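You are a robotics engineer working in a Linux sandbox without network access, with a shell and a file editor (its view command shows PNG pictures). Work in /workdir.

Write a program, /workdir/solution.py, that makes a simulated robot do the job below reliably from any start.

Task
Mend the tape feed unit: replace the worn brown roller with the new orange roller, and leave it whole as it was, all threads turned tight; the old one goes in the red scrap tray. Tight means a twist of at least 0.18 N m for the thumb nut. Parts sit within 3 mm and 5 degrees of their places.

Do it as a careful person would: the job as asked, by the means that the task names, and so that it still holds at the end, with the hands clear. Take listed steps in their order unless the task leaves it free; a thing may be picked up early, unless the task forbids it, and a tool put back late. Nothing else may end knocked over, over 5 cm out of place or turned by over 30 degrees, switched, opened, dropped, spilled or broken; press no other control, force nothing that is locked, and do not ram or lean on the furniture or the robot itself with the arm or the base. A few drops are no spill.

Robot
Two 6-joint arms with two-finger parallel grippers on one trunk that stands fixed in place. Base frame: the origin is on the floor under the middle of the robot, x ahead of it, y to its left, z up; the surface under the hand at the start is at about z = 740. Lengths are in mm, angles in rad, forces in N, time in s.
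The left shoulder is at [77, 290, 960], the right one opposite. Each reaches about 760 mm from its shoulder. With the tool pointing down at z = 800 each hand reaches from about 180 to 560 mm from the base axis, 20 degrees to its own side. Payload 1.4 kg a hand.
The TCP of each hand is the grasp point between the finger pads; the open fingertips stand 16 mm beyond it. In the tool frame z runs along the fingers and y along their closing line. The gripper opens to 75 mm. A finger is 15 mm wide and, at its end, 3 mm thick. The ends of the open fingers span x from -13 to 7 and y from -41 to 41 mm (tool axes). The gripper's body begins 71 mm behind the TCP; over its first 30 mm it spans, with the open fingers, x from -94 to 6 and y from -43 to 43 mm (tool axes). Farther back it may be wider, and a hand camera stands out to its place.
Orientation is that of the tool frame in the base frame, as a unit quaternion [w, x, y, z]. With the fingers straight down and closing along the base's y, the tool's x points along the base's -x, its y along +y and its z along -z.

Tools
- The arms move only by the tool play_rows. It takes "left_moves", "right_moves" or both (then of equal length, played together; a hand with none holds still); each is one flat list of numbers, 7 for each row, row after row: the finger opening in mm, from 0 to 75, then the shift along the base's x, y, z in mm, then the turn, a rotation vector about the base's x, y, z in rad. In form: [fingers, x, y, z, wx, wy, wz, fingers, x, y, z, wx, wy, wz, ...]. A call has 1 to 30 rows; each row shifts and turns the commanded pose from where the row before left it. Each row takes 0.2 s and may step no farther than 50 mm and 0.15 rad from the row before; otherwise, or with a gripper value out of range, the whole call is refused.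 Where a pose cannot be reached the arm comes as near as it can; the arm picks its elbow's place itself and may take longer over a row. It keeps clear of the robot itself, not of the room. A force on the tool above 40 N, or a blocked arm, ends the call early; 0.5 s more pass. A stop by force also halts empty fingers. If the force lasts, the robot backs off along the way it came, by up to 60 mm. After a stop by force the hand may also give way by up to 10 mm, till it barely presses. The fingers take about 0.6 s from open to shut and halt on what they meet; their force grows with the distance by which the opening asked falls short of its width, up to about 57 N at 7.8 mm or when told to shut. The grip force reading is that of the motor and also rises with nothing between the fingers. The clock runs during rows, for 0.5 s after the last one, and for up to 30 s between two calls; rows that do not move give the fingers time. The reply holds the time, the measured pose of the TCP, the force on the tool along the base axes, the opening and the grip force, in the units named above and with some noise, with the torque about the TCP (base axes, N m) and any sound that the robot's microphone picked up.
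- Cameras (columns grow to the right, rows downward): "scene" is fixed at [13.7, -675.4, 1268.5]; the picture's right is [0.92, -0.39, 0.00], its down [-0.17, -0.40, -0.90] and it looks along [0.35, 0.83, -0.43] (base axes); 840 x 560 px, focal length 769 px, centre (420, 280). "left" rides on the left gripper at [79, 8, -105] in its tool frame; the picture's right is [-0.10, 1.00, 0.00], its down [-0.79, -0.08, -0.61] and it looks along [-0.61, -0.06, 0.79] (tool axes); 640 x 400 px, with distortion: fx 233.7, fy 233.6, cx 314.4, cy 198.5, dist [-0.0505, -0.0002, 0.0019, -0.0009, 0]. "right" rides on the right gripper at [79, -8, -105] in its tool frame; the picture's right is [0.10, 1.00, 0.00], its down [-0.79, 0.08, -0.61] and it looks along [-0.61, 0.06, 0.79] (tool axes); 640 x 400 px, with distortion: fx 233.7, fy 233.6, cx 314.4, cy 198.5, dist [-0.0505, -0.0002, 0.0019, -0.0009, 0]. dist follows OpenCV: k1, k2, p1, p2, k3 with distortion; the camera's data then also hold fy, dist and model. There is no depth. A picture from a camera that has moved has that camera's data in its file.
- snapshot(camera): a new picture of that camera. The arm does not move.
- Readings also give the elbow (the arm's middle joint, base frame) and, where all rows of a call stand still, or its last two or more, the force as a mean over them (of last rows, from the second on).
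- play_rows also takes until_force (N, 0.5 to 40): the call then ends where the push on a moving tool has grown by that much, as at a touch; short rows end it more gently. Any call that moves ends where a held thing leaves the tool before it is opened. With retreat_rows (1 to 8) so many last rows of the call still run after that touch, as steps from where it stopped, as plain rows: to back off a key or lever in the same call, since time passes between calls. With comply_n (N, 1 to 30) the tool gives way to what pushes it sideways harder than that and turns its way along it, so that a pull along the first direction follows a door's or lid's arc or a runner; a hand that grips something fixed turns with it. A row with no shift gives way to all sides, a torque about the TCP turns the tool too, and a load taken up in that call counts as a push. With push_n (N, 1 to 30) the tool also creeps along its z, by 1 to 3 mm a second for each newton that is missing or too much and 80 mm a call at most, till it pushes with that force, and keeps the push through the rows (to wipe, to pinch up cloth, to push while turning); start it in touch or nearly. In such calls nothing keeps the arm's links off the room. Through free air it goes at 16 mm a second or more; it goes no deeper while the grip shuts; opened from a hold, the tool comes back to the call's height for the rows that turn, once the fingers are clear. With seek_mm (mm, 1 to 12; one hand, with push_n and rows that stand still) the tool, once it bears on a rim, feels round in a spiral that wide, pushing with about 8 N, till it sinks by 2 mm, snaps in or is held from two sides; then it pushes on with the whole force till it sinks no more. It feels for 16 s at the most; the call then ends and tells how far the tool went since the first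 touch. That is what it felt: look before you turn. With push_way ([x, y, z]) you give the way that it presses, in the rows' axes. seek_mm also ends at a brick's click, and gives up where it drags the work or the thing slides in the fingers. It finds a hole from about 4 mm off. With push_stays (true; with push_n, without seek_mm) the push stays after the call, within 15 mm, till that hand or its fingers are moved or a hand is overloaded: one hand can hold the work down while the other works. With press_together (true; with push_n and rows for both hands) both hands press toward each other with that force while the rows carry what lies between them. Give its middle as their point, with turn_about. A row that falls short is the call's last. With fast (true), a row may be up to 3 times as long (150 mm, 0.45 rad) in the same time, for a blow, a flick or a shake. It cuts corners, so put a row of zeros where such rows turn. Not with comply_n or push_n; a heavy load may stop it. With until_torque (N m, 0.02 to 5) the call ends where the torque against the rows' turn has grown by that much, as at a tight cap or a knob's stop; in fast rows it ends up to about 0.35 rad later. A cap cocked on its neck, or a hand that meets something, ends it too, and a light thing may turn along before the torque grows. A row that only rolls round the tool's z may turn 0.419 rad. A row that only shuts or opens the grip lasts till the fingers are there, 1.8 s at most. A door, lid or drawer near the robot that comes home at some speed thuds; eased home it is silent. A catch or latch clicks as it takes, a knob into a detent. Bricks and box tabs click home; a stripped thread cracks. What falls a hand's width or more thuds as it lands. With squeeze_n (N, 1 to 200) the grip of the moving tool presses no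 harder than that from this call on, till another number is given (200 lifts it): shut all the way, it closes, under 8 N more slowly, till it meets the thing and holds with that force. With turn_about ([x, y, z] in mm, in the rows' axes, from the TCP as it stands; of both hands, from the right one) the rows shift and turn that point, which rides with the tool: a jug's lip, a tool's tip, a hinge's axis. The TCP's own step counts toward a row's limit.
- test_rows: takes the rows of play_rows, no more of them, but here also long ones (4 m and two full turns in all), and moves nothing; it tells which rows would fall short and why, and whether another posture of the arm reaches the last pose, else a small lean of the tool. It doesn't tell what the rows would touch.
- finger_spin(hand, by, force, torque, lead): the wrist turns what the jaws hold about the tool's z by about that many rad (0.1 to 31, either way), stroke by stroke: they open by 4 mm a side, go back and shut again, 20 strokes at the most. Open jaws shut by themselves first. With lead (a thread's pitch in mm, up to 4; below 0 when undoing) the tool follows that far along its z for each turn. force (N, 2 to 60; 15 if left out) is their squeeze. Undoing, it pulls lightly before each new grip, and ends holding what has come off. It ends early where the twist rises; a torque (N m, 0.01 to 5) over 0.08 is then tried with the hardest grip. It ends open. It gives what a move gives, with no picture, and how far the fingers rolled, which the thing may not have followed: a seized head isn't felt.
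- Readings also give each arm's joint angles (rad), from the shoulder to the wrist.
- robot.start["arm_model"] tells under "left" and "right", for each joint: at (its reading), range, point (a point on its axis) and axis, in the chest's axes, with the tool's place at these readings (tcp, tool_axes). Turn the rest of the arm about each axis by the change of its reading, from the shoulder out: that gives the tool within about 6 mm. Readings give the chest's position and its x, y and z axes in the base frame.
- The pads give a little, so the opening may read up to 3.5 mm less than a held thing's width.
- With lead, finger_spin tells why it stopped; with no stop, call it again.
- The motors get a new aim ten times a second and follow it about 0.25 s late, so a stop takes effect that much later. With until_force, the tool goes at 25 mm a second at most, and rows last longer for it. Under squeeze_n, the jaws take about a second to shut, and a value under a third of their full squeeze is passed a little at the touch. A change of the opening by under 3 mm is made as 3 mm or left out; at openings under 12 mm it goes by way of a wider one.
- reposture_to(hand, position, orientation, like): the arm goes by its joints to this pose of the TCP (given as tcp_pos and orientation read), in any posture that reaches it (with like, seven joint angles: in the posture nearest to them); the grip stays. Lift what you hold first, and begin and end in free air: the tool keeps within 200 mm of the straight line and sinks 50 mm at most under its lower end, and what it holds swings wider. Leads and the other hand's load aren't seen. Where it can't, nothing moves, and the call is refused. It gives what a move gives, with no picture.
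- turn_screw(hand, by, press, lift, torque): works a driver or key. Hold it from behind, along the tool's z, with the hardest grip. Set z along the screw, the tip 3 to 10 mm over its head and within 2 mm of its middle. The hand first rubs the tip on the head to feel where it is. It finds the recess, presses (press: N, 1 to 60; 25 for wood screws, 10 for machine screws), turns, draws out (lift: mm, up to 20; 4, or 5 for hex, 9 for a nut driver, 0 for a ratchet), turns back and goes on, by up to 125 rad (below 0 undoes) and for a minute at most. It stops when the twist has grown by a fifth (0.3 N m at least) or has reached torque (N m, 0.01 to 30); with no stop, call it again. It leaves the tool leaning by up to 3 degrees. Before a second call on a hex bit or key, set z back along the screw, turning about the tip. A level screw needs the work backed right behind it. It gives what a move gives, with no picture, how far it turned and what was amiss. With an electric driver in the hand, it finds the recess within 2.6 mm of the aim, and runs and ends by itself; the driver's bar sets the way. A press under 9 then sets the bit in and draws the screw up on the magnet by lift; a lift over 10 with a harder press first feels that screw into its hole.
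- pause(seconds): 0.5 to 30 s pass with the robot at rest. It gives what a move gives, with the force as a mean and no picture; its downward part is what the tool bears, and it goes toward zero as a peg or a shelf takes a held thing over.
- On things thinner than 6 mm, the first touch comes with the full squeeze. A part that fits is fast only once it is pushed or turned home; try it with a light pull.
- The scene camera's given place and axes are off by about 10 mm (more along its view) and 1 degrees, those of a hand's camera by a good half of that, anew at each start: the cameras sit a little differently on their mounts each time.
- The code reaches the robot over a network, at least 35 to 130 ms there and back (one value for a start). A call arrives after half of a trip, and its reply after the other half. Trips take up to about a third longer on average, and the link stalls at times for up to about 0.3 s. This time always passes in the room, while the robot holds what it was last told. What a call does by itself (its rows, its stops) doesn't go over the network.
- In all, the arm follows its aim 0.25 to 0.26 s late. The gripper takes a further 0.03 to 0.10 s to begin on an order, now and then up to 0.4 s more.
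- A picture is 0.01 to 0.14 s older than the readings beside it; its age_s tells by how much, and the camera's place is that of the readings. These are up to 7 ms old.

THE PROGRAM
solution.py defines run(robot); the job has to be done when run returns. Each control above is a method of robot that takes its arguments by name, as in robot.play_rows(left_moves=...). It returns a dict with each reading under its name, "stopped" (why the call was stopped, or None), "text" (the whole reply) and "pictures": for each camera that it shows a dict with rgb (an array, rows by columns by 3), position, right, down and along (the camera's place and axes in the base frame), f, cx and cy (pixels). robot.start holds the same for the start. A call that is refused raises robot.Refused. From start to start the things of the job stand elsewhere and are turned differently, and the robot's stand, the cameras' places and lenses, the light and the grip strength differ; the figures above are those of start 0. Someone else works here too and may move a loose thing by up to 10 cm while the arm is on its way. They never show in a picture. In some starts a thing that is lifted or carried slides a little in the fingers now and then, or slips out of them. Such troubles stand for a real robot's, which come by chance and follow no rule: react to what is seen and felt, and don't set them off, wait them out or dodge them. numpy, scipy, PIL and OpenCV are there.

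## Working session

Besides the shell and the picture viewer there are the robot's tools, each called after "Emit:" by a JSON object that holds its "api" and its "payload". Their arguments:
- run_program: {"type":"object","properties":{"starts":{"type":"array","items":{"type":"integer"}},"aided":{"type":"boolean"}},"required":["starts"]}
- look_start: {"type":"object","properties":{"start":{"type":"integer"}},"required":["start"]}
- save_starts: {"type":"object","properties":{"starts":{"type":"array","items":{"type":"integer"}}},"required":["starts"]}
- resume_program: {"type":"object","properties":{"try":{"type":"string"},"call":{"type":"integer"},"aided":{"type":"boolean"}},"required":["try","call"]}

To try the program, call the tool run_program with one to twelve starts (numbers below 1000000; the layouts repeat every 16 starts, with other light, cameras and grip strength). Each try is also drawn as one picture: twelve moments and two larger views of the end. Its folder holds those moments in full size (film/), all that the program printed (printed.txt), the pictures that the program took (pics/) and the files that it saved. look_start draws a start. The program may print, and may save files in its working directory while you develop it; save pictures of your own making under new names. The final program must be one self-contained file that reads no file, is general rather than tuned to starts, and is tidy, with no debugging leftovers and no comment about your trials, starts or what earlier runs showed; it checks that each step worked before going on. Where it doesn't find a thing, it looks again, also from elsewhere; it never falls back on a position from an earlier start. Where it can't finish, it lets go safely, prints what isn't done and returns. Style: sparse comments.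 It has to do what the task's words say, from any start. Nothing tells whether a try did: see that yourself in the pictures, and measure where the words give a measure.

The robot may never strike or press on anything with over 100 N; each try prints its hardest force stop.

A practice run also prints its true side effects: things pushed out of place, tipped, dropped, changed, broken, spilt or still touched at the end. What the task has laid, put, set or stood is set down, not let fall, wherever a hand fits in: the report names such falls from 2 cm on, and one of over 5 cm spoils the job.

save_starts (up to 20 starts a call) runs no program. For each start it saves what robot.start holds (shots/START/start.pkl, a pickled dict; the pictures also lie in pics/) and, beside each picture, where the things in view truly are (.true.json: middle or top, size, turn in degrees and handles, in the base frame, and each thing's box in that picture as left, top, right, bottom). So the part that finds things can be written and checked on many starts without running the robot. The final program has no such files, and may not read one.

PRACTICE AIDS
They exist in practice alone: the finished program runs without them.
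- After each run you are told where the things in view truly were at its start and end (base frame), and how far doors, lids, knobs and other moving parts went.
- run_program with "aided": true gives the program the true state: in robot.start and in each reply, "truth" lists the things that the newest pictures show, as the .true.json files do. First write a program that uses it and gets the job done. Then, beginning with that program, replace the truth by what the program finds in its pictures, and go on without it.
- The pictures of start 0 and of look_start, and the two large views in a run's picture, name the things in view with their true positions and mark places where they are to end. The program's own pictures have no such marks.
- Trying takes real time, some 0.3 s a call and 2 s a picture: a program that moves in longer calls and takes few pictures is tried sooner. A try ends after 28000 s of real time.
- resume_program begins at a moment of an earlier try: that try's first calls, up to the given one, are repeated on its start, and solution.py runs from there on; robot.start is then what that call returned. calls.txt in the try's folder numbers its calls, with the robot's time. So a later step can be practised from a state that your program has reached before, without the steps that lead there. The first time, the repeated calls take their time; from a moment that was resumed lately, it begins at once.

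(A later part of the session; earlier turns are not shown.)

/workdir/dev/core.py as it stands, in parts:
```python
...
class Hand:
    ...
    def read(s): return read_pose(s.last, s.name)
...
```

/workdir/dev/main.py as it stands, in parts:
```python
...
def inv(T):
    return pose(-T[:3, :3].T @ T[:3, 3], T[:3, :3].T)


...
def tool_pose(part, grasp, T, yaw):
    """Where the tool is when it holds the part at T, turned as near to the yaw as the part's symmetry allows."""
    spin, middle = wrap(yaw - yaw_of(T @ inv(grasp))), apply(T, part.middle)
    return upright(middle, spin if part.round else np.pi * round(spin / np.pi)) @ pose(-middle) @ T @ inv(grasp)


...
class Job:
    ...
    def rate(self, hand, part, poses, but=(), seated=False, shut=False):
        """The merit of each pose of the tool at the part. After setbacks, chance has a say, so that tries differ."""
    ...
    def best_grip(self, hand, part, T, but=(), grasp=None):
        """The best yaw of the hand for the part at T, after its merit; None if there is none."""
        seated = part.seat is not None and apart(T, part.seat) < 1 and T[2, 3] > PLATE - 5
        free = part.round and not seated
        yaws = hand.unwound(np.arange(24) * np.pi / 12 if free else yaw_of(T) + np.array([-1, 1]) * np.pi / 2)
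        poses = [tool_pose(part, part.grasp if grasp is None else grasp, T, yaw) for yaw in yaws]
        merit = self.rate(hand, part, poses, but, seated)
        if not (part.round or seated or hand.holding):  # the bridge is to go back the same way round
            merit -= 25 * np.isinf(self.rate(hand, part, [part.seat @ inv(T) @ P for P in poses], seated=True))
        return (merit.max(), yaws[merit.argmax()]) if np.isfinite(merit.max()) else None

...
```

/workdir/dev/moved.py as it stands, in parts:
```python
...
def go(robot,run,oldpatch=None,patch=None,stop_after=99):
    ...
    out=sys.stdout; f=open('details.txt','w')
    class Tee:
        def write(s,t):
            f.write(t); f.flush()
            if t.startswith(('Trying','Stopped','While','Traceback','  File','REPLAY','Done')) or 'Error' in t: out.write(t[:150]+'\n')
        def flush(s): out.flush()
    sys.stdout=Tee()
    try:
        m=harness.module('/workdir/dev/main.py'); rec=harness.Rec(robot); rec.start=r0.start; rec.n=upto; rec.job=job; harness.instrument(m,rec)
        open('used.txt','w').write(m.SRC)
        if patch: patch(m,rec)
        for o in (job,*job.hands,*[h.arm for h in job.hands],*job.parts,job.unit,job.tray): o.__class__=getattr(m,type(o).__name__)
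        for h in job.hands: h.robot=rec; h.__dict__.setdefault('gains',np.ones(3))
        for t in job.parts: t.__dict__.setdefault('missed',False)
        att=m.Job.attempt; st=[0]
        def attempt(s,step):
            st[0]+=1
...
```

Emit:
{"api": "run_program", "payload": {"starts": [124,125,126,127,128,129,130,131,132,133,134,135], "aided": true}}

```text
start 124: the program ran to its end; ended at 632 s after 379 calls; force stops 0; side effects: none; picture: runs/041_start124/film.png
truly, at the start (base frame, mm): blue pinch roller middle [467.0, -153.0, 794.0], turned -90.0 degrees; orange roller middle [453.0, -289.0, 751.0], turned 117.0 degrees; bearing bridge middle [467.0, -137.0, 814.0], turned -90.0 degrees; thumb nut middle [467.0, -75.0, 826.0], turned -90.0 degrees; thumb nut middle [467.0, -199.0, 826.0], turned -90.0 degrees; worn brown roller middle [467.0, -120.0, 791.0], turned -90.0 degrees; red scrap tray inside top [517.0, 163.0, 744.0], turned -87.0 degrees; red scrap tray middle [517.0, 163.0, 757.0], turned -87.0 degrees; leaflet middle [641.0, -170.0, 873.0], turned -84.0 degrees
truly, at the end (base frame, mm): blue pinch roller middle [467.0, -153.0, 794.0], turned -90.0 degrees; orange roller middle [467.0, -120.0, 791.0], turned -92.0 degrees; bearing bridge middle [467.0, -137.0, 814.0], turned -90.0 degrees; thumb nut middle [467.0, -75.0, 826.0], turned -23.0 degrees; thumb nut middle [467.0, -199.0, 826.0], turned 155.0 degrees; worn brown roller middle [518.0, 168.0, 755.0], turned -90.0 degrees; red scrap tray inside top [517.0, 163.0, 744.0], turned -87.0 degrees; red scrap tray middle [517.0, 163.0, 757.0], turned -87.0 degrees; leaflet middle [641.0, -170.0, 873.0], turned -84.0 degrees
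Trying again: the thumb nut slipped out of the fingers.
Trying again: the bridge slipped out of the fingers.

start 125: the program ran to its end; ended at 599 s after 383 calls; force stops 0; side effects: none; picture: runs/041_start125/film.png
truly, at the start (base frame, mm): blue pinch roller middle [467.0, -103.0, 794.0], turned -90.0 degrees; orange roller middle [427.0, -425.0, 751.0], turned -115.0 degrees; bearing bridge middle [467.0, -87.0, 814.0], turned -90.0 degrees; thumb nut middle [467.0, -25.0, 826.0], turned -90.0 degrees; thumb nut middle [467.0, -149.0, 826.0], turned -90.0 degrees; worn brown roller middle [467.0, -70.0, 791.0], turned -90.0 degrees; red scrap tray inside top [517.0, 213.0, 744.0], turned -87.0 degrees; red scrap tray middle [517.0, 213.0, 757.0], turned -87.0 degrees
truly, at the end (base frame, mm): blue pinch roller middle [467.0, -103.0, 794.0], turned -90.0 degrees; orange roller middle [467.0, -70.0, 791.0], turned -25.0 degrees; bearing bridge middle [467.0, -87.0, 814.0], turned -90.0 degrees; thumb nut middle [467.0, -25.0, 826.0], turned 160.0 degrees; thumb nut middle [467.0, -149.0, 826.0], turned 25.0 degrees; worn brown roller middle [516.0, 206.0, 755.0], turned -90.0 degrees; red scrap tray inside top [517.0, 213.0, 744.0], turned -87.0 degrees; red scrap tray middle [517.0, 213.0, 757.0], turned -87.0 degrees
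Trying again: the thumb nut slipped out of the fingers.

start 126: the program ran to its end; ended at 569 s after 333 calls; force stops 0; side effects: none; picture: runs/041_start126/film.png
truly, at the start (base frame, mm): blue pinch roller middle [467.0, -3.0, 794.0], turned -90.0 degrees; orange roller middle [331.0, -33.0, 751.0], turned 159.0 degrees; bearing bridge middle [467.0, 13.0, 814.0], turned -90.0 degrees; thumb nut middle [467.0, 75.0, 826.0], turned -90.0 degrees; thumb nut middle [467.0, -49.0, 826.0], turned -90.0 degrees; worn brown roller middle [467.0, 30.0, 791.0], turned -90.0 degrees; red scrap tray inside top [517.0, 313.0, 744.0], turned -87.0 degrees; red scrap tray middle [517.0, 313.0, 757.0], turned -87.0 degrees; leaflet middle [680.0, -123.0, 873.0], turned -79.0 degrees
truly, at the end (base frame, mm): blue pinch roller middle [467.0, -3.0, 794.0], turned -90.0 degrees; orange roller middle [467.0, 30.0, 791.0], turned 69.0 degrees; bearing bridge middle [467.0, 13.0, 814.0], turned -90.0 degrees; thumb nut middle [467.0, 75.0, 826.0], turned -80.0 degrees; thumb nut middle [467.0, -49.0, 826.0], turned 143.0 degrees; worn brown roller middle [519.0, 315.0, 755.0], turned -76.0 degrees; red scrap tray inside top [517.0, 313.0, 744.0], turned -87.0 degrees; red scrap tray middle [517.0, 313.0, 757.0], turned -87.0 degrees

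start 127: the program ran to its end; ended at 602 s after 373 calls; force stops 0; side effects: none; picture: runs/041_start127/film.png
truly, at the start (base frame, mm): blue pinch roller middle [367.0, 47.0, 794.0], turned -90.0 degrees; orange roller middle [215.0, 18.0, 751.0], turned -36.0 degrees; bearing bridge middle [367.0, 63.0, 814.0], turned -90.0 degrees; thumb nut middle [367.0, 125.0, 826.0], turned -90.0 degrees; thumb nut middle [367.0, 1.0, 826.0], turned -90.0 degrees; worn brown roller middle [367.0, 80.0, 791.0], turned -90.0 degrees; red scrap tray inside top [417.0, 363.0, 744.0], turned -87.0 degrees; red scrap tray middle [417.0, 363.0, 757.0], turned -87.0 degrees; leaflet middle [656.0, 37.0, 873.0], turned -79.0 degrees
truly, at the end (base frame, mm): blue pinch roller middle [367.0, 47.0, 794.0], turned -90.0 degrees; orange roller middle [367.0, 80.0, 791.0], turned -36.0 degrees; bearing bridge middle [367.0, 63.0, 814.0], turned -90.0 degrees; thumb nut middle [367.0, 125.0, 826.0], turned -115.0 degrees; thumb nut middle [367.0, 1.0, 826.0], turned -31.0 degrees; worn brown roller middle [412.0, 375.0, 755.0], turned -74.0 degrees; red scrap tray inside top [417.0, 363.0, 744.0], turned -87.0 degrees; red scrap tray middle [417.0, 363.0, 757.0], turned -87.0 degrees
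Trying again: the left hand fell short.
Trying again: the thumb nut has slid in the fingers.

start 128: the program ran to its end; ended at 568 s after 342 calls; force stops 0; side effects: none; picture: runs/041_start128/film.png
truly, at the start (base frame, mm): blue pinch roller middle [367.0, -53.0, 794.0], turned -90.0 degrees; orange roller middle [273.0, 4.0, 751.0], turned 21.0 degrees; bearing bridge middle [367.0, -37.0, 814.0], turned -90.0 degrees; thumb nut middle [367.0, 25.0, 826.0], turned -90.0 degrees; thumb nut middle [367.0, -99.0, 826.0], turned -90.0 degrees; worn brown roller middle [367.0, -20.0, 791.0], turned -90.0 degrees; red scrap tray inside top [417.0, 263.0, 744.0], turned -87.0 degrees; leaflet middle [566.0, -110.0, 873.0], turned -94.0 degrees; red scrap tray middle [417.0, 263.0, 757.0], turned -87.0 degrees
truly, at the end (base frame, mm): blue pinch roller middle [367.0, -53.0, 794.0], turned -90.0 degrees; orange roller middle [367.0, -20.0, 791.0], turned 21.0 degrees; bearing bridge middle [367.0, -37.0, 814.0], turned 90.0 degrees; thumb nut middle [367.0, 25.0, 826.0], turned 10.0 degrees; thumb nut middle [367.0, -99.0, 826.0], turned 78.0 degrees; worn brown roller middle [417.0, 268.0, 755.0], turned -90.0 degrees; red scrap tray inside top [417.0, 263.0, 744.0], turned -87.0 degrees; red scrap tray middle [417.0, 263.0, 757.0], turned -87.0 degrees; leaflet middle [566.0, -110.0, 873.0], turned -94.0 degrees

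start 129: the program ran to its end; ended at 694 s after 457 calls; force stops 0; side effects: none; picture: runs/041_start129/film.png
truly, at the start (base frame, mm): blue pinch roller middle [467.0, -3.0, 794.0], turned -90.0 degrees; orange roller middle [363.0, -53.0, 751.0], turned -35.0 degrees; bearing bridge middle [467.0, 13.0, 814.0], turned -90.0 degrees; thumb nut middle [467.0, 75.0, 826.0], turned -90.0 degrees; thumb nut middle [467.0, -49.0, 826.0], turned -90.0 degrees; worn brown roller middle [467.0, 30.0, 791.0], turned -90.0 degrees; red scrap tray inside top [517.0, 313.0, 744.0], turned -87.0 degrees; red scrap tray middle [517.0, 313.0, 757.0], turned -87.0 degrees
truly, at the end (base frame, mm): blue pinch roller middle [467.0, -3.0, 794.0], turned -90.0 degrees; orange roller middle [467.0, 30.0, 791.0], turned -124.0 degrees; bearing bridge middle [467.0, 13.0, 814.0], turned -90.0 degrees; thumb nut middle [467.0, 75.0, 826.0], turned -173.0 degrees; thumb nut middle [467.0, -49.0, 826.0], turned -168.0 degrees; worn brown roller middle [515.0, 314.0, 755.0], turned -75.0 degrees; red scrap tray inside top [517.0, 313.0, 744.0], turned -87.0 degrees; red scrap tray middle [517.0, 313.0, 757.0], turned -87.0 degrees

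start 130: the program ran to its end; ended at 599 s after 363 calls; force stops 0; side effects: none; picture: runs/041_start130/film.png
truly, at the start (base frame, mm): blue pinch roller middle [367.0, 47.0, 794.0], turned -90.0 degrees; orange roller middle [226.0, 15.0, 751.0], turned 153.0 degrees; bearing bridge middle [367.0, 63.0, 814.0], turned -90.0 degrees; thumb nut middle [367.0, 125.0, 826.0], turned -90.0 degrees; thumb nut middle [367.0, 1.0, 826.0], turned -90.0 degrees; worn brown roller middle [367.0, 80.0, 791.0], turned -90.0 degrees; red scrap tray inside top [417.0, 363.0, 744.0], turned -87.0 degrees; red scrap tray middle [417.0, 363.0, 757.0], turned -87.0 degrees; leaflet middle [660.0, -12.0, 873.0], turned -86.0 degrees
truly, at the end (base frame, mm): blue pinch roller middle [367.0, 47.0, 794.0], turned -90.0 degrees; orange roller middle [367.0, 80.0, 791.0], turned 66.0 degrees; bearing bridge middle [367.0, 63.0, 814.0], turned 90.0 degrees; thumb nut middle [367.0, 125.0, 826.0], turned -87.0 degrees; thumb nut middle [367.0, 1.0, 826.0], turned 168.0 degrees; worn brown roller middle [423.0, 365.0, 755.0], turned -75.0 degrees; red scrap tray inside top [417.0, 363.0, 744.0], turned -87.0 degrees; red scrap tray middle [417.0, 363.0, 757.0], turned -87.0 degrees
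Trying again: the orange roller does not show from close by.

start 131: the program ran to its end; ended at 572 s after 348 calls; force stops 0; side effects: none; picture: runs/041_start131/film.png
truly, at the start (base frame, mm): blue pinch roller middle [367.0, -103.0, 794.0], turned -90.0 degrees; orange roller middle [237.0, -138.0, 751.0], turned 128.0 degrees; bearing bridge middle [367.0, -87.0, 814.0], turned -90.0 degrees; thumb nut middle [367.0, -25.0, 826.0], turned -90.0 degrees; thumb nut middle [367.0, -149.0, 826.0], turned -90.0 degrees; worn brown roller middle [367.0, -70.0, 791.0], turned -90.0 degrees; red scrap tray inside top [417.0, 213.0, 744.0], turned -87.0 degrees; red scrap tray middle [417.0, 213.0, 757.0], turned -87.0 degrees; leaflet middle [648.0, -213.0, 873.0], turned -97.0 degrees
truly, at the end (base frame, mm): blue pinch roller middle [367.0, -103.0, 794.0], turned -90.0 degrees; orange roller middle [367.0, -70.0, 791.0], turned 127.0 degrees; bearing bridge middle [367.0, -87.0, 814.0], turned -90.0 degrees; thumb nut middle [367.0, -25.0, 826.0], turned -86.0 degrees; thumb nut middle [367.0, -149.0, 826.0], turned -13.0 degrees; worn brown roller middle [417.0, 211.0, 755.0], turned -91.0 degrees; red scrap tray inside top [417.0, 213.0, 744.0], turned -87.0 degrees; red scrap tray middle [417.0, 213.0, 757.0], turned -87.0 degrees; leaflet middle [648.0, -213.0, 873.0], turned -97.0 degrees

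start 132: the program ran to its end; ended at 615 s after 366 calls; force stops 0; side effects: none; picture: runs/041_start132/film.png
truly, at the start (base frame, mm): blue pinch roller middle [367.0, -3.0, 794.0], turned -90.0 degrees; orange roller middle [284.0, -73.0, 751.0], turned -79.0 degrees; bearing bridge middle [367.0, 13.0, 814.0], turned -90.0 degrees; thumb nut middle [367.0, 75.0, 826.0], turned -90.0 degrees; thumb nut middle [367.0, -49.0, 826.0], turned -90.0 degrees; worn brown roller middle [367.0, 30.0, 791.0], turned -90.0 degrees; red scrap tray inside top [417.0, 313.0, 744.0], turned -87.0 degrees; red scrap tray middle [417.0, 313.0, 757.0], turned -87.0 degrees; leaflet middle [658.0, 129.0, 873.0], turned -88.0 degrees
truly, at the end (base frame, mm): blue pinch roller middle [367.0, -3.0, 794.0], turned -90.0 degrees; orange roller middle [367.0, 30.0, 791.0], turned -98.0 degrees; bearing bridge middle [367.0, 13.0, 814.0], turned 90.0 degrees; thumb nut middle [367.0, 75.0, 826.0], turned -129.0 degrees; thumb nut middle [367.0, -49.0, 826.0], turned 73.0 degrees; worn brown roller middle [421.0, 315.0, 755.0], turned -90.0 degrees; red scrap tray inside top [417.0, 313.0, 744.0], turned -87.0 degrees; red scrap tray middle [417.0, 313.0, 757.0], turned -87.0 degrees
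Trying again: the bridge slipped out of the fingers.

start 133: the program ran to its end; ended at 565 s after 337 calls; force stops 0; side effects: none; picture: runs/041_start133/film.png
truly, at the start (base frame, mm): blue pinch roller middle [367.0, -103.0, 794.0], turned -90.0 degrees; orange roller middle [273.0, -149.0, 751.0], turned 33.0 degrees; bearing bridge middle [367.0, -87.0, 814.0], turned -90.0 degrees; thumb nut middle [367.0, -25.0, 826.0], turned -90.0 degrees; thumb nut middle [367.0, -149.0, 826.0], turned -90.0 degrees; worn brown roller middle [367.0, -70.0, 791.0], turned -90.0 degrees; red scrap tray inside top [417.0, 213.0, 744.0], turned -87.0 degrees; red scrap tray middle [417.0, 213.0, 757.0], turned -87.0 degrees; leaflet middle [684.0, -154.0, 873.0], turned -78.0 degrees
truly, at the end (base frame, mm): blue pinch roller middle [367.0, -103.0, 794.0], turned -90.0 degrees; orange roller middle [367.0, -70.0, 791.0], turned 17.0 degrees; bearing bridge middle [367.0, -87.0, 814.0], turned -90.0 degrees; thumb nut middle [367.0, -25.0, 826.0], turned 78.0 degrees; thumb nut middle [367.0, -149.0, 826.0], turned -124.0 degrees; worn brown roller middle [416.0, 215.0, 755.0], turned -90.0 degrees; red scrap tray inside top [417.0, 213.0, 744.0], turned -87.0 degrees; red scrap tray middle [417.0, 213.0, 757.0], turned -87.0 degrees

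start 134: the program ran to its end; ended at 544 s after 336 calls; force stops 0; side effects: none; picture: runs/041_start134/film.png
truly, at the start (base frame, mm): blue pinch roller middle [417.0, -53.0, 794.0], turned -90.0 degrees; orange roller middle [352.0, -196.0, 751.0], turned -86.0 degrees; bearing bridge middle [417.0, -37.0, 814.0], turned -90.0 degrees; thumb nut middle [417.0, 25.0, 826.0], turned -90.0 degrees; thumb nut middle [417.0, -99.0, 826.0], turned -90.0 degrees; worn brown roller middle [417.0, -20.0, 791.0], turned -90.0 degrees; red scrap tray inside top [467.0, 263.0, 744.0], turned -87.0 degrees; red scrap tray middle [467.0, 263.0, 757.0], turned -87.0 degrees
truly, at the end (base frame, mm): blue pinch roller middle [417.0, -53.0, 794.0], turned -90.0 degrees; orange roller middle [417.0, -20.0, 791.0], turned 5.0 degrees; bearing bridge middle [417.0, -37.0, 814.0], turned -90.0 degrees; thumb nut middle [417.0, 25.0, 826.0], turned -152.0 degrees; thumb nut middle [417.0, -99.0, 826.0], turned -91.0 degrees; worn brown roller middle [472.0, 264.0, 755.0], turned -90.0 degrees; red scrap tray inside top [467.0, 263.0, 744.0], turned -87.0 degrees; red scrap tray middle [467.0, 263.0, 757.0], turned -87.0 degrees

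start 135: the program ran to its end; ended at 560 s after 343 calls; force stops 0; side effects: none; picture: runs/041_start135/film.png
truly, at the start (base frame, mm): blue pinch roller middle [417.0, -3.0, 794.0], turned -90.0 degrees; orange roller middle [370.0, -294.0, 751.0], turned 101.0 degrees; bearing bridge middle [417.0, 13.0, 814.0], turned -90.0 degrees; thumb nut middle [417.0, 75.0, 826.0], turned -90.0 degrees; thumb nut middle [417.0, -49.0, 826.0], turned -90.0 degrees; worn brown roller middle [417.0, 30.0, 791.0], turned -90.0 degrees; red scrap tray inside top [467.0, 313.0, 744.0], turned -87.0 degrees; red scrap tray middle [467.0, 313.0, 757.0], turned -87.0 degrees; leaflet middle [687.0, -106.0, 873.0], turned -69.0 degrees
truly, at the end (base frame, mm): blue pinch roller middle [417.0, -3.0, 794.0], turned -90.0 degrees; orange roller middle [417.0, 30.0, 791.0], turned -170.0 degrees; bearing bridge middle [417.0, 13.0, 814.0], turned 90.0 degrees; thumb nut middle [417.0, 75.0, 826.0], turned 41.0 degrees; thumb nut middle [417.0, -49.0, 826.0], turned 139.0 degrees; worn brown roller middle [473.0, 313.0, 755.0], turned -91.0 degrees; red scrap tray inside top [468.0, 313.0, 744.0], turned -87.0 degrees; red scrap tray middle [468.0, 313.0, 757.0], turned -87.0 degrees
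```

```bash
cd /workdir; for s in 128 130 135; do echo == $s; awk '/Done: take the second/{p=1} /Done: take the bridge/{p=0} /Done: put the orange/{p=1} /Done: put the bridge/{p=0} p' runs/041_start$s/details.txt | grep -v "sink<\|line_up" | cut -c1-135 | grep -v "^#[0-9]* look" | head -48; done
```

```text
== 128
Done: take the second thumb nut off.
#98 193.0 l move<travel pad [363.9 -29.  866.8] yaw -90 F [ 3.2 -2.8  1.3] tq 0.04 g 40.0  
#100 193.8 l move<reach_in pad [364.9 -28.3 838.6] yaw -90 F [-1.6  2.1  2.6] tq 0.0 g 40.0  
#102 195.1 l move<reach_in pad [364.2 -31.3 816.3] yaw -90 F [0.9 1.  2. ] tq 0.03 g 40.0  
#103 197.0 l shut<pick pad [363.3 -31.5 816.3] yaw -90 F [-3.3  5.3  0.8] tq 0.02 g 25.6  
#104 199.3 l pull<pick pad [363.9 -30.5 837.6] yaw -90 F [ 1.7 -1.7 -2.3] tq 0.01 g 25.6  
#105 200.3 l move<pick pad [363.2 -30.  861. ] yaw -90 F [ 1.2  0.2 -2.2] tq -0.02 g 25.6  
#106 203.1 l move<travel pad [349.  239.5 863.2] yaw -90 F [-1.9  0.6 -2.6] tq 0.0 g 25.6  
#108 205.6 l move<set_down pad [304.3 237.7 757.4] yaw -90 F [-0.6  0.6  1.7] tq -0.05 g 25.6  
#115 212.0 l release<set_down pad [300.4 238.9 745.1] yaw -90 F [-0.8  0.4  3.1] tq -0.01 g 40.6  
#116 213.3 l move<set_down pad [300.6 239.6 863.1] yaw -90 F [ 0.5 -0.3 -2.8] tq 0.05 g 40.6  
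     spot bridge True [16] brid 1.00(0.96)/0.94 brid 1.00(0.96)/1.00 brid 1.00(0.96)/0.94 [-58.4 272.  -43.4] err [ 0.6  6.5 -3.4] tilt
Done: put the orange roller on.
#170 271.5 l move<travel pad [306.3 241.9 864.7] yaw 89 F [ 3.6 -0.6 -0.5] tq -0.04 g 41.0  
     spot bridge True [16] brid 1.00(0.96)/1.00 brid 1.00(0.92)/1.00 brid 1.00(0.91)/1.00 [-66.2 276.2 -43. ] err [-7.2 10.7 -3. ] tilt
#172 272.9 l move<travel pad [297.1 246.4 773.7] yaw 90 F [-0.2 -0.9  2.1] tq 0.0 g 41.0  
     spot bridge True [16] brid 1.00(0.96)/1.00 brid 1.00(0.96)/1.00 brid 1.00(0.95)/1.00 [-65.  272.6 -43.2] err [-6.   7.1 -3.2] tilt
#174 274.4 l move<close_in pad [299.8 241.6 752.7] yaw 89 F [-0.1  1.   2.6] tq -0.03 g 41.0  
#175 275.5 l move<close_in pad [298.4 241.9 745. ] yaw 89 F [-0.2  1.7  5.9] tq 0.0 g 41.0  
#176 277.4 l shut<pick pad [296.  242.6 744.8] yaw 90 F [ 0.8 -0.9  5.8] tq 0.04 g 25.6  
#177 279.4 l move<pick pad [294.5 243.2 862.3] yaw 90 F [-0.2  0.8 -3.7] tq -0.07 g 25.6  
#178 284.9 l move<travel pad [280.  -31.2 863.8] yaw -90 F [-3.1  4.7 -1.2] tq 0.05 g 25.6  
#180 286.4 l move<travel pad [365.8 -33.8 865.3] yaw -89 F [-3.5  5.3 -0.7] tq 0.05 g 25.6  
#204 304.6 l release<put_on pad [363.3 -32.1 818.1] yaw -89 F [ 1.6 -1.2  0.8] tq 0.01 g 40.6  
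#205 305.8 l move<put_on pad [362.3 -31.9 842.2] yaw -89 F [ 0.6 -0.2 -2.2] tq -0.01 g 40.6  
#206 306.5 l move<put_on pad [361.6 -31.2 863.7] yaw -89 F [ 2.6 -2.7 -1.7] tq -0.02 g 40.6  
     lift -0.14 brid 0.63(0.58)/1.00 err [ 0.   0.5 -0.1] tilt 0/0
== 130
Done: take the second thumb nut off.
#95 193.8 l move<travel pad [254.1 114.8 864.3] yaw -90 F [-0.2  0.8 -1. ] tq 0.0 g 40.5  
#96 195.4 l move<travel pad [357.9  65.9 865. ] yaw -90 F [-4.6  1.3  0.2] tq 0.04 g 40.5  
#98 196.3 l move<reach_in pad [356.5  66.3 837.6] yaw -90 F [0.  0.2 2.6] tq 0.01 g 40.5  
#100 197.6 l move<reach_in pad [355.7  66.9 816.7] yaw -90 F [-0.3  0.3  1.7] tq -0.04 g 40.5  
#101 199.5 l shut<pick pad [354.6  68.  815.9] yaw -90 F [-0.7  0.9  0.4] tq -0.03 g 25.9  
#102 201.7 l pull<pick pad [355.   69.2 838.5] yaw -90 F [ 2.4 -2.  -1.8] tq 0.0 g 25.9  
#103 202.7 l move<pick pad [353.6  70.9 861.9] yaw -90 F [ 0.4 -0.3 -2.4] tq 0.0 g 25.9  
#104 204.9 l move<travel pad [343.4 265.9 866.1] yaw -90 F [ 6.1 -0.7 -0.5] tq 0.08 g 25.9  
#106 207.5 l move<set_down pad [296.8 264.2 756.5] yaw -90 F [-0.6 -0.5  1.8] tq -0.01 g 25.9  
#112 212.4 l release<set_down pad [289.6 264.1 748. ] yaw -89 F [-5.8 -0.8 18.7] tq 0.0 g 40.5  
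#113 213.8 l move<set_down pad [291.  265.7 865.7] yaw -90 F [-0.2 -0.4 -1.4] tq -0.06 g 40.8  
     spot bridge True [16] brid 1.00(0.96)/0.93 brid 1.00(0.95)/0.93 brid 1.00(0.95)/1.00 [-56.6 196.2 -40.8] err [ 2.4  2.7 -0.8] tilt
Done: put the orange roller on.
#198 306.7 l move<travel pad [300.3 266.4 864.7] yaw 90 F [0.  0.7 0.3] tq -0.07 g 40.5  
     spot bridge True [16] brid 1.00(0.96)/1.00 brid 1.00(0.94)/0.95 brid 1.00(0.93)/0.95 [-64.3 199.8 -42.7] err [-5.3  6.3 -2.7] tilt
#200 308.1 l move<travel pad [290.6 268.6 771.4] yaw 90 F [-0.4 -1.   2.7] tq 0.04 g 40.5  
     spot bridge True [16] brid 1.00(0.96)/1.00 brid 1.00(0.96)/1.00 brid 1.00(0.96)/1.00 [-64.5 197.8 -42.2] err [-5.5  4.3 -2.2] tilt
#202 309.6 l move<close_in pad [290.4 265.5 753.7] yaw 90 F [-0.6  0.1  2.9] tq -0.01 g 40.5  
#203 310.8 l move<close_in pad [292.  265.3 746.3] yaw 91 F [-4.   2.3  6.9] tq -0.05 g 40.5  
#204 312.5 l shut<pick pad [293.  265.2 746.2] yaw 91 F [0.9 0.  5. ] tq -0.02 g 25.7  
#205 314.3 l move<pick pad [293.1 264.8 866. ] yaw 91 F [ 2.  -0.6 -3.3] tq -0.08 g 25.7  
#206 319.9 l move<travel pad [272.   69.1 866.6] yaw -90 F [0.  1.3 0.5] tq -0.05 g 25.7  
#208 321.4 l move<travel pad [357.4  67.3 863.2] yaw -89 F [-5.   3.2 -1.5] tq 0.06 g 25.7  
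#229 337.3 l release<put_on pad [353.9  68.1 819.3] yaw -90 F [-0.5  0.9  2.9] tq 0.0 g 40.8  
#230 338.5 l move<put_on pad [353.3  68.4 841.6] yaw -90 F [ 0.6 -0.1 -2.8] tq -0.03 g 40.8  
#231 339.3 l move<put_on pad [352.9  70.  862.3] yaw -90 F [ 0.1 -0.1 -1.9] tq 0.02 g 40.8  
     lift -0.08 brid 0.76(0.72)/1.00 err [ 0.   0.5 -0.1] tilt 0/0
== 135
Done: take the second thumb nut off.
#96 189.8 l move<travel pad [415.   15.4 867.6] yaw -90 F [ 0.1 -0.4  2.1] tq 0.05 g 39.6  
#98 190.7 l move<reach_in pad [414.5  17.7 837.7] yaw -90 F [-0.7 -1.4  1.6] tq 0.05 g 39.6  
#100 192.1 l move<reach_in pad [414.5  17.3 817.8] yaw -90 F [-0.4 -0.4  1.5] tq 0.03 g 39.6  
#101 193.4 l shut<pick pad [414.6  16.8 817.3] yaw -90 F [ 1.4 -1.3  2.8] tq -0.04 g 25.7  
#102 195.6 l pull<pick pad [413.7  17.3 838.7] yaw -90 F [ 0.3 -0.6 -2.9] tq -0.01 g 25.7  
#103 196.6 l move<pick pad [413.7  17.5 861.6] yaw -90 F [ 0.1 -0.8 -3.5] tq -0.04 g 25.7  
#104 198.6 l move<travel pad [371.3 197.  865.6] yaw -90 F [ 4.5 -0.9 -0.1] tq -0.02 g 25.7  
#106 201.2 l move<set_down pad [324.8 198.2 757.6] yaw -90 F [-1.   0.8  2.4] tq 0.02 g 25.7  
#113 206.8 l release<set_down pad [318.2 199.6 746.5] yaw -90 F [-5.   0.8  9.9] tq 0.03 g 40.4  
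#114 208.2 l move<set_down pad [317.5 200.5 865.7] yaw -90 F [-0.5  0.1 -3.2] tq 0.02 g 40.7  
     spot bridge True [16] brid 1.00(0.96)/0.75 brid 1.00(0.96)/0.77 brid 1.00(0.94)/0.77 [-87.3 182.1 -42.2] err [ 2.7 -0.4 -2.2] tilt
Done: put the orange roller on.
#171 269.5 r move<travel pad [ 299.4 -379.   969.9] yaw 0 F [-3.2  1.2 -2.8] tq -0.02 g 45.8  
#172 273.1 l move<travel pad [327.6 197.6 866. ] yaw 90 F [-1.   1.   2.5] tq -0.03 g 41.1  
     spot bridge True [16] brid 1.00(0.96)/0.90 brid 1.00(0.96)/0.84 brid 1.00(0.95)/0.84 [-82.9 188.2 -42.8] err [ 7.1  5.7 -2.8] tilt
#174 274.6 l move<travel pad [331.  205.1 771.1] yaw 91 F [-0.4  0.1  3. ] tq 0.02 g 41.1  
     spot bridge True [16] brid 1.00(0.96)/0.96 brid 1.00(0.96)/0.96 brid 1.00(0.96)/1.00 [-86.2 186.7 -42.7] err [ 3.8  4.2 -2.7] tilt
#176 276.3 l move<close_in pad [328.1 203.9 752.6] yaw 91 F [0.5 0.2 2.1] tq -0.05 g 41.1  
#177 277.5 l move<close_in pad [328.2 203.5 745.8] yaw 91 F [-1.9  0.9  2.8] tq -0.01 g 41.1  
#178 278.8 l shut<pick pad [329.1 203.5 745.7] yaw 91 F [-0.1 -0.2  0.9] tq -0.02 g 25.7  
#179 280.6 l move<pick pad [330.4 203.6 863.8] yaw 91 F [ 0.8  0.  -2.6] tq 0.04 g 25.7  
#180 286.2 l move<travel pad [331.4  17.1 865.9] yaw -89 F [ 1.7  0.1 -1. ] tq 0.04 g 25.7  
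#182 287.8 l move<travel pad [414.5  13.1 865.2] yaw -89 F [-5.8  3.1 -1.6] tq 0.0 g 25.7  
#201 302.6 l release<put_on pad [416.   13.2 817.8] yaw -90 F [-4.6  3.4  1.1] tq -0.02 g 40.6  
#202 303.8 l move<put_on pad [417.7  12.7 840.7] yaw -90 F [-0.5  0.5 -2.4] tq -0.01 g 40.6  
#203 304.6 l move<put_on pad [418.2  11.5 864.7] yaw -90 F [-1.1  0.5 -3.3] tq -0.02 g 40.6  
     lift 0.01 brid 0.62(0.57)/0.91 err [0.  0.5 0. ] tilt 0/0
```

```bash
cd /workdir; python - <<'EOF'
s=open('dev/main.py').read()
old="""            merit -= 25 * np.isinf(self.rate(hand, part, [part.seat @ inv(T) @ P for P in poses], seated=True))
"""
new="""            home = [tool_pose(part, part.grasp, part.seat, yaw) for yaw in yaws]
            merit -= 25 * np.isinf(self.rate(hand, part, home, seated=True))
"""
assert old in s
open('dev/main.py','w').write(s.replace(old,new))
EOF
echo == 127; grep -n -B12 -A14 "^Trying" runs/041_start127/details.txt | cut -c1-210
```

```text
== 127
151-#137 237.0 l sink<set_down pad [417.1 393.3 750.4] yaw -75 F [-3.2 -1.5  7.6] tq 0.07 g 31.3  
152-#138 237.8 l sink<set_down pad [417.4 392.1 749.6] yaw -75 F [-4.3 -1.5 13.4] tq 0.03 g 31.3  
153-#139 238.6 l sink<set_down pad [417.6 392.6 750.4] yaw -75 F [-0.6 -0.8  8.7] tq 0.06 g 31.3  
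154-#140 239.5 l release<set_down pad [418.2 392.4 749.2] yaw -75 F [0.4 0.6 5.6] tq -0.02 g 46.3  
155-#141 240.9 l move<set_down pad [415.6 392.5 863.2] yaw -75 F [-0.9  0.2 -1.8] tq -0.01 g 46.3  
156-#142 look scrap  sighted False shift [20.5 10.6 -3.2] [-0.   6.2  3.6]
157-     spot scrap tray True tray 0.88(0.83)/1.00 [ 41.7 334.8 -43. ] err [-8.3 35.3 -2.5] tilt 0/0
158-Done: put the worn roller in the scrap tray.
159-#143 244.5 l move<travel pad [224.7  12.3 866.4] yaw -91 F [-1.2  4.  -0.1] tq -0.05 g 46.3  
160-#144 look find<close_in<pick unit 0.33(0.30)/0.49 unit 0.97(0.94)/0.50 sighted True shift [29.5 18.7 -7.1] [0.7 6.9 2.6]
161-     spot orange roller True roll 1.00(0.95)/1.00 [-150.4  -44.5  -37.5] err [1.6 1.  2.5] tilt 0/0
162-#145 245.9 l move<travel pad [228.2  15.9 798.8] yaw -90 F [-0.6  1.9  1.7] tq -0.06 g 46.3  row 3 (row 3: the arm would meet the robot's body; short by 16.0 mm and 0.0 rad)
163:Trying again: the left hand fell short.
164-#146 247.4 l move<recover pad [227.6  15.4 861.9] yaw -90 F [ 1.2 -0.3 -3. ] tq -0.04 g 46.3  
165-#147 251.1 l move<travel pad [300.9 383.3 968.7] yaw -0 F [-3.8 -1.9 -2.1] tq 0.0 g 46.3  
166-#148 254.7 r move<travel pad [227.1  13.2 866.2] yaw 90 F [-2.5 -4.3  0. ] tq -0.01 g 45.5  
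167-#149 look find<close_in<pick unit 0.84(0.76)/0.91 unit 0.92(0.87)/0.91 sighted True shift [ 1.3 -1.6  1. ] [-0.1 -1.2 -3.1]
168-     spot orange roller True roll 1.00(0.97)/1.00 [-152.2  -46.4  -38. ] err [-0.2 -0.9  2. ] tilt 0/0
169-#150 256.1 r move<travel pad [225.4  13.6 783.3] yaw 90 F [-0.3  0.   2.2] tq 0.05 g 45.5  
170-#151 look close_in<pick<fetch unit 0.77(0.73)/0.79 unit 0.77(0.73)/0.79 sighted True shift [ 3.6 -2.3  0.2] [-0.2 -1.1 -3.4]
171-     spot orange roller True roll 1.00(0.98)/1.00 [-151.8  -47.4  -37.3] err [ 0.2 -1.9  2.7] tilt 0/0
172-#152 257.5 r move<close_in pad [225.8  12.3 763.9] yaw 90 F [-0.3 -0.7  2.4] tq 0.01 g 45.5  
173-#153 258.7 r move<close_in pad [225.5  11.4 754.8] yaw 90 F [-1.  -2.7  1.5] tq 0.05 g 45.5  
174-#154 260.1 r shut<pick pad [225.2  11.  754.5] yaw 90 F [-0.4 -2.8  1.2] tq 0.01 g 31.0  
175-#155 261.9 r move<pick pad [226.   11.  861.5] yaw 90 F [ 1.   0.8 -2.4] tq 0.04 g 31.0  
176-#156 263.6 r move<travel pad [378.8  75.4 864.7] yaw 90 F [-5.3 -6.1 -1.2] tq -0.02 g 31.0  
177-#157 look look_at_unit<offers<put_on roll 1.00(0.97)/0.65 unit 0.99(0.99)/0.52 sighted True shift [ 2.6 -2.7 -0.9] [-0.1 -1.3 -3.1] grasp [-2.5 -0.   2.7] [ 0.2 -0.7  1. ] load [ 1.7 19.4 70.5] -0.9 err [-0
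--
317-#286 453.7 l move<travel pad [274.5 108.7 864.6] yaw -90 F [-3.1  3.  -1.2] tq 0.01 g 40.5  
318-#287 look find<close_in<pick unit 0.90(0.85)/0.96 sighted True shift [18.6  8.6 -4.3] [0.8 5.8 3.9]
319-     spot thumb nut True [26] nut 1.00(0.90)/1.00 nut 0.80(0.77)/1.00 nut 0.76(0.75)/1.00 [-101.8   47.6  -41.4] err [ 0.2 -0.9 -1.4] tilt 0/0
320-#288 455.6 l move<travel pad [277.6 107.3 779.5] yaw -90 F [-0.1 -1.1  3. ] tq 0.07 g 40.5  
321-#289 look close_in<pick<fetch unit 0.72(0.69)/0.72 unit 0.77(0.73)/0.70 sighted True shift [18.4  6.9 -2.7] [2.2 6.1 3.9]
322-     spot thumb nut True [26] nut 0.96(0.94)/1.00 nut 0.63(0.61)/1.00 nut 0.61(0.59)/1.00 [-104.6   48.7  -40.5] err [-2.6  0.2 -0.5] tilt 0/0
323-#290 457.5 l move<close_in pad [273.3 108.5 761.8] yaw -90 F [0.9 0.3 1.7] tq 0.0 g 40.5  
324-#291 458.7 l move<close_in pad [272.2 107.8 753.7] yaw -90 F [0.1 0.7 2.2] tq -0.05 g 40.5  
325-#292 460.1 l shut<pick pad [271.8 107.  753.8] yaw -90 F [-0.1  1.2 -1.2] tq 0.0 g 24.7  
326-#293 461.8 l move<pick pad [269.9 106.4 863.8] yaw -90 F [ 0.9 -0.7 -2.4] tq -0.03 g 24.5  
327-#294 467.2 l move<travel pad [377.6 120.4 865. ] yaw 80 F [-2.5  2.4 -0.8] tq -0.01 g 24.3  
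328-#295 look look_at_unit<offers<screw_on nut 1.00(0.96)/0.66 unit 0.17(0.13)/0.58 unit 1.00(0.98)/0.58 sighted True shift [22.4 10.9 -2.6] [-1.3  5.2  4.5] grasp [-0.8  0.1  6.8] [ -42.1   -0.8 -169.3] load [
329:Trying again: the thumb nut has slid in the fingers.
330-#296 468.2 l move<recover pad [384.7 114.4 864.8] yaw 81 F [-3.7  2.6 -1.1] tq -0.05 g 24.3  
331-#297 473.2 l move<travel pad [271.2  91.9 863.1] yaw -75 F [ 2.5 -2.4  0.2] tq 0.02 g 24.3  
332-#298 look park<recover nut 0.91(0.91)/0.66 unit 0.49(0.38)/0.84 unit 0.87(0.85)/0.85 sighted True shift [24.  14.5 -4.7] [0.2 6.4 3.5] grasp [-1.3  0.   7.7] [ -43.7   -0.4 -168.9] load [-106.3   39.1   61.
333-#299 475.3 l move<set_down pad [272.5  92.2 768.4] yaw -75 F [-0.1  0.1  1.8] tq 0.03 g 24.3  
334-#300 476.0 l sink<set_down pad [271.8  92.5 765. ] yaw -75 F [-1.6  2.3  1. ] tq 0.04 g 24.3  
335-#301 476.8 l sink<set_down pad [271.9  92.3 762.7] yaw -75 F [0.1 0.3 1.6] tq 0.04 g 24.3  
336-#302 477.6 l sink<set_down pad [272.1  92.1 760.3] yaw -75 F [0.1 0.2 1.8] tq 0.02 g 24.3  
337-#303 478.4 l sink<set_down pad [271.9  92.3 758. ] yaw -75 F [-1.   0.   3.6] tq 0.0 g 24.3  
338-#304 479.2 l sink<set_down pad [271.9  92.4 757.3] yaw -75 F [-2.3  2.9 15.1] tq -0.02 g 24.3  
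339-#305 479.9 l sink<set_down pad [271.8  92.1 758. ] yaw -75 F [ 0.4 -1.6  7.4] tq -0.03 g 24.3  
340-#306 480.9 l release<set_down pad [271.9  92.6 756.9] yaw -75 F [-0.4 -0.4  2.1] tq 0.06 g 40.3  
341-#307 482.3 l move<set_down pad [272.7  92.8 864.5] yaw -75 F [-1.1  1.2 -2.3] tq -0.03 g 40.3  
342-#308 look find<park<recover unit 0.83(0.82)/0.79 unit 0.83(0.83)/0.79 sighted True shift [23.9 16.1 -4.9] [-0.1  6.7  2.9]
343-     spot thumb nut True [26] nut 0.98(0.89)/1.00 nut 0.78(0.77)/1.00 nut 0.77(0.75)/1.00 [-103.9   32.5  -41. ] err [ 0.1  0.  -1. ] tilt 0/0
```

```bash
cd /workdir; echo == 130; grep -n -B8 -A14 "^Trying" runs/041_start130/details.txt | cut -c1-200; echo == 129; grep -n "^Done" runs/041_start129/details.txt;  grep -n "^Done" runs/041_start131/details.txt
```

```text
== 130
175-#158 look find<park<shift unit 0.99(0.98)/0.77 sighted True shift [-11.8   6.9  -2.1] [ 1.4 -1.9  1.3]
176-     spot orange roller True [13] roll 1.00(0.85)/1.00 roll 0.40(0.40)/1.00 roll 0.39(0.39)/1.00 [-115.   -47.3  -39.3] err [-0.  -0.8  0.7] tilt 0/0
177-#159 266.1 l move<travel pad [242.   22.  864.5] yaw -89 F [ 3.1 -4.5  0.6] tq 0.07 g 45.9  
178-#160 look find<close_in<pick unit 0.99(0.90)/0.57 sighted True shift [-11.6   5.9  -1.2] [ 2.5 -0.4  2.1]
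179-     spot orange roller True roll 1.00(0.97)/1.00 [-115.2  -44.8  -37.4] err [-0.2  1.7  2.6] tilt 0/0
180-#161 267.5 l move<travel pad [240.2  23.  783.4] yaw -90 F [0.1 0.  1.6] tq 0.0 g 45.9  
181-#162 look close_in<pick<fetch unit 0.81(0.69)/0.53 unit 0.88(0.78)/0.54 sighted True shift [-25.3  -4.1   3.3] [ 7.8 -3.4  5.3]
182-     spot orange roller False [93] roll 1.00(0.68)/1.00 roll 1.00(0.67)/1.00 fing 0.74(0.57)/1.00  
183:Trying again: the orange roller does not show from close by.
184-#163 270.8 l move<recover pad [234.6  27.2 863. ] yaw -87 F [ 1.2 -1.4 -3.3] tq 0.08 g 45.9  
185-#164 271.9 l move<travel pad [241.5  23.7 864.9] yaw -90 F [ 3.4 -4.4 -0.8] tq 0.11 g 45.9  
186-#165 look find<close_in<pick unit 0.28(0.15)/0.56 unit 0.99(0.93)/0.52 sighted True shift [-9.8  6.9  0.8] [2.6 0.5 1.8]
187-     spot orange roller True roll 1.00(0.98)/1.00 [-115.5  -45.5  -38.3] err [-0.5  1.   1.7] tilt 0/0
188-#166 273.3 l move<travel pad [242.2  22.8 781.9] yaw -90 F [-0.2  0.4  2.7] tq -0.04 g 45.9  
189-#167 look close_in<pick<fetch unit 0.80(0.70)/0.53 unit 0.85(0.76)/0.54 sighted True shift [-22.   -1.5   4.2] [ 7.4 -2.6  5.1]
190-     spot orange roller True [26] fing 0.93(0.76)/1.00 roll 1.00(0.71)/1.00 roll 0.61(0.54)/1.00 [-120.5  -38.2  -33.1] err [-5.5  8.3  6.9] tilt 0/0
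191-#168 275.3 l move<close_in pad [236.   29.7 768. ] yaw -90 F [-1.1  0.5  1.5] tq 0.06 g 45.9  
192-#169 276.5 l move<close_in pad [236.5  30.4 759.4] yaw -90 F [-3.1  1.4  2.4] tq 0.08 g 45.9  
193-#170 278.1 l shut<pick pad [236.2  28.5 759. ] yaw -90 F [0.2 0.7 0.4] tq -0.03 g 31.6  
194-#171 279.9 l move<pick pad [234.8  28.6 862.3] yaw -91 F [ 0.2  0.5 -3.1] tq 0.01 g 31.6  
195-#172 281.5 l move<travel pad [358.7  88.3 865.5] yaw -90 F [-6.2  3.6 -1.3] tq 0.05 g 31.6  
196-#173 look look_at_unit<offers<put_on roll 0.94(0.86)/0.68 unit 0.48(-0.01)/0.74 unit 0.93(0.88)/0.61 sighted True shift [-11.9   4.6   0.2] [2.5 0.6 1.7] grasp [-1.9  0.3  3.7] [ 48.7   2.  167.1]
197-#174 283.9 l move<line_up pad [356.5  86.  835.9] yaw -91 F [-4.6  4.1  0.4] tq -0.04 g 31.6  
== 129
17:Done: find the unit, the new roller and the tray.
65:Done: take the first thumb nut off.
112:Done: take the second thumb nut off.
134:Done: take the bridge off.
137:Done: tell which roller is the worn one.
160:Done: put the worn roller in the scrap tray.
209:Done: put the orange roller on.
247:Done: put the bridge back.
409:Done: screw the first thumb nut tight.
490:Done: screw the second thumb nut tight.
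12:Done: find the unit, the new roller and the tray.
56:Done: take the first thumb nut off.
103:Done: take the second thumb nut off.
123:Done: take the bridge off.
126:Done: tell which roller is the worn one.
151:Done: put the worn roller in the scrap tray.
196:Done: put the orange roller on.
229:Done: put the bridge back.
309:Done: screw the first thumb nut tight.
382:Done: screw the second thumb nut tight.
```

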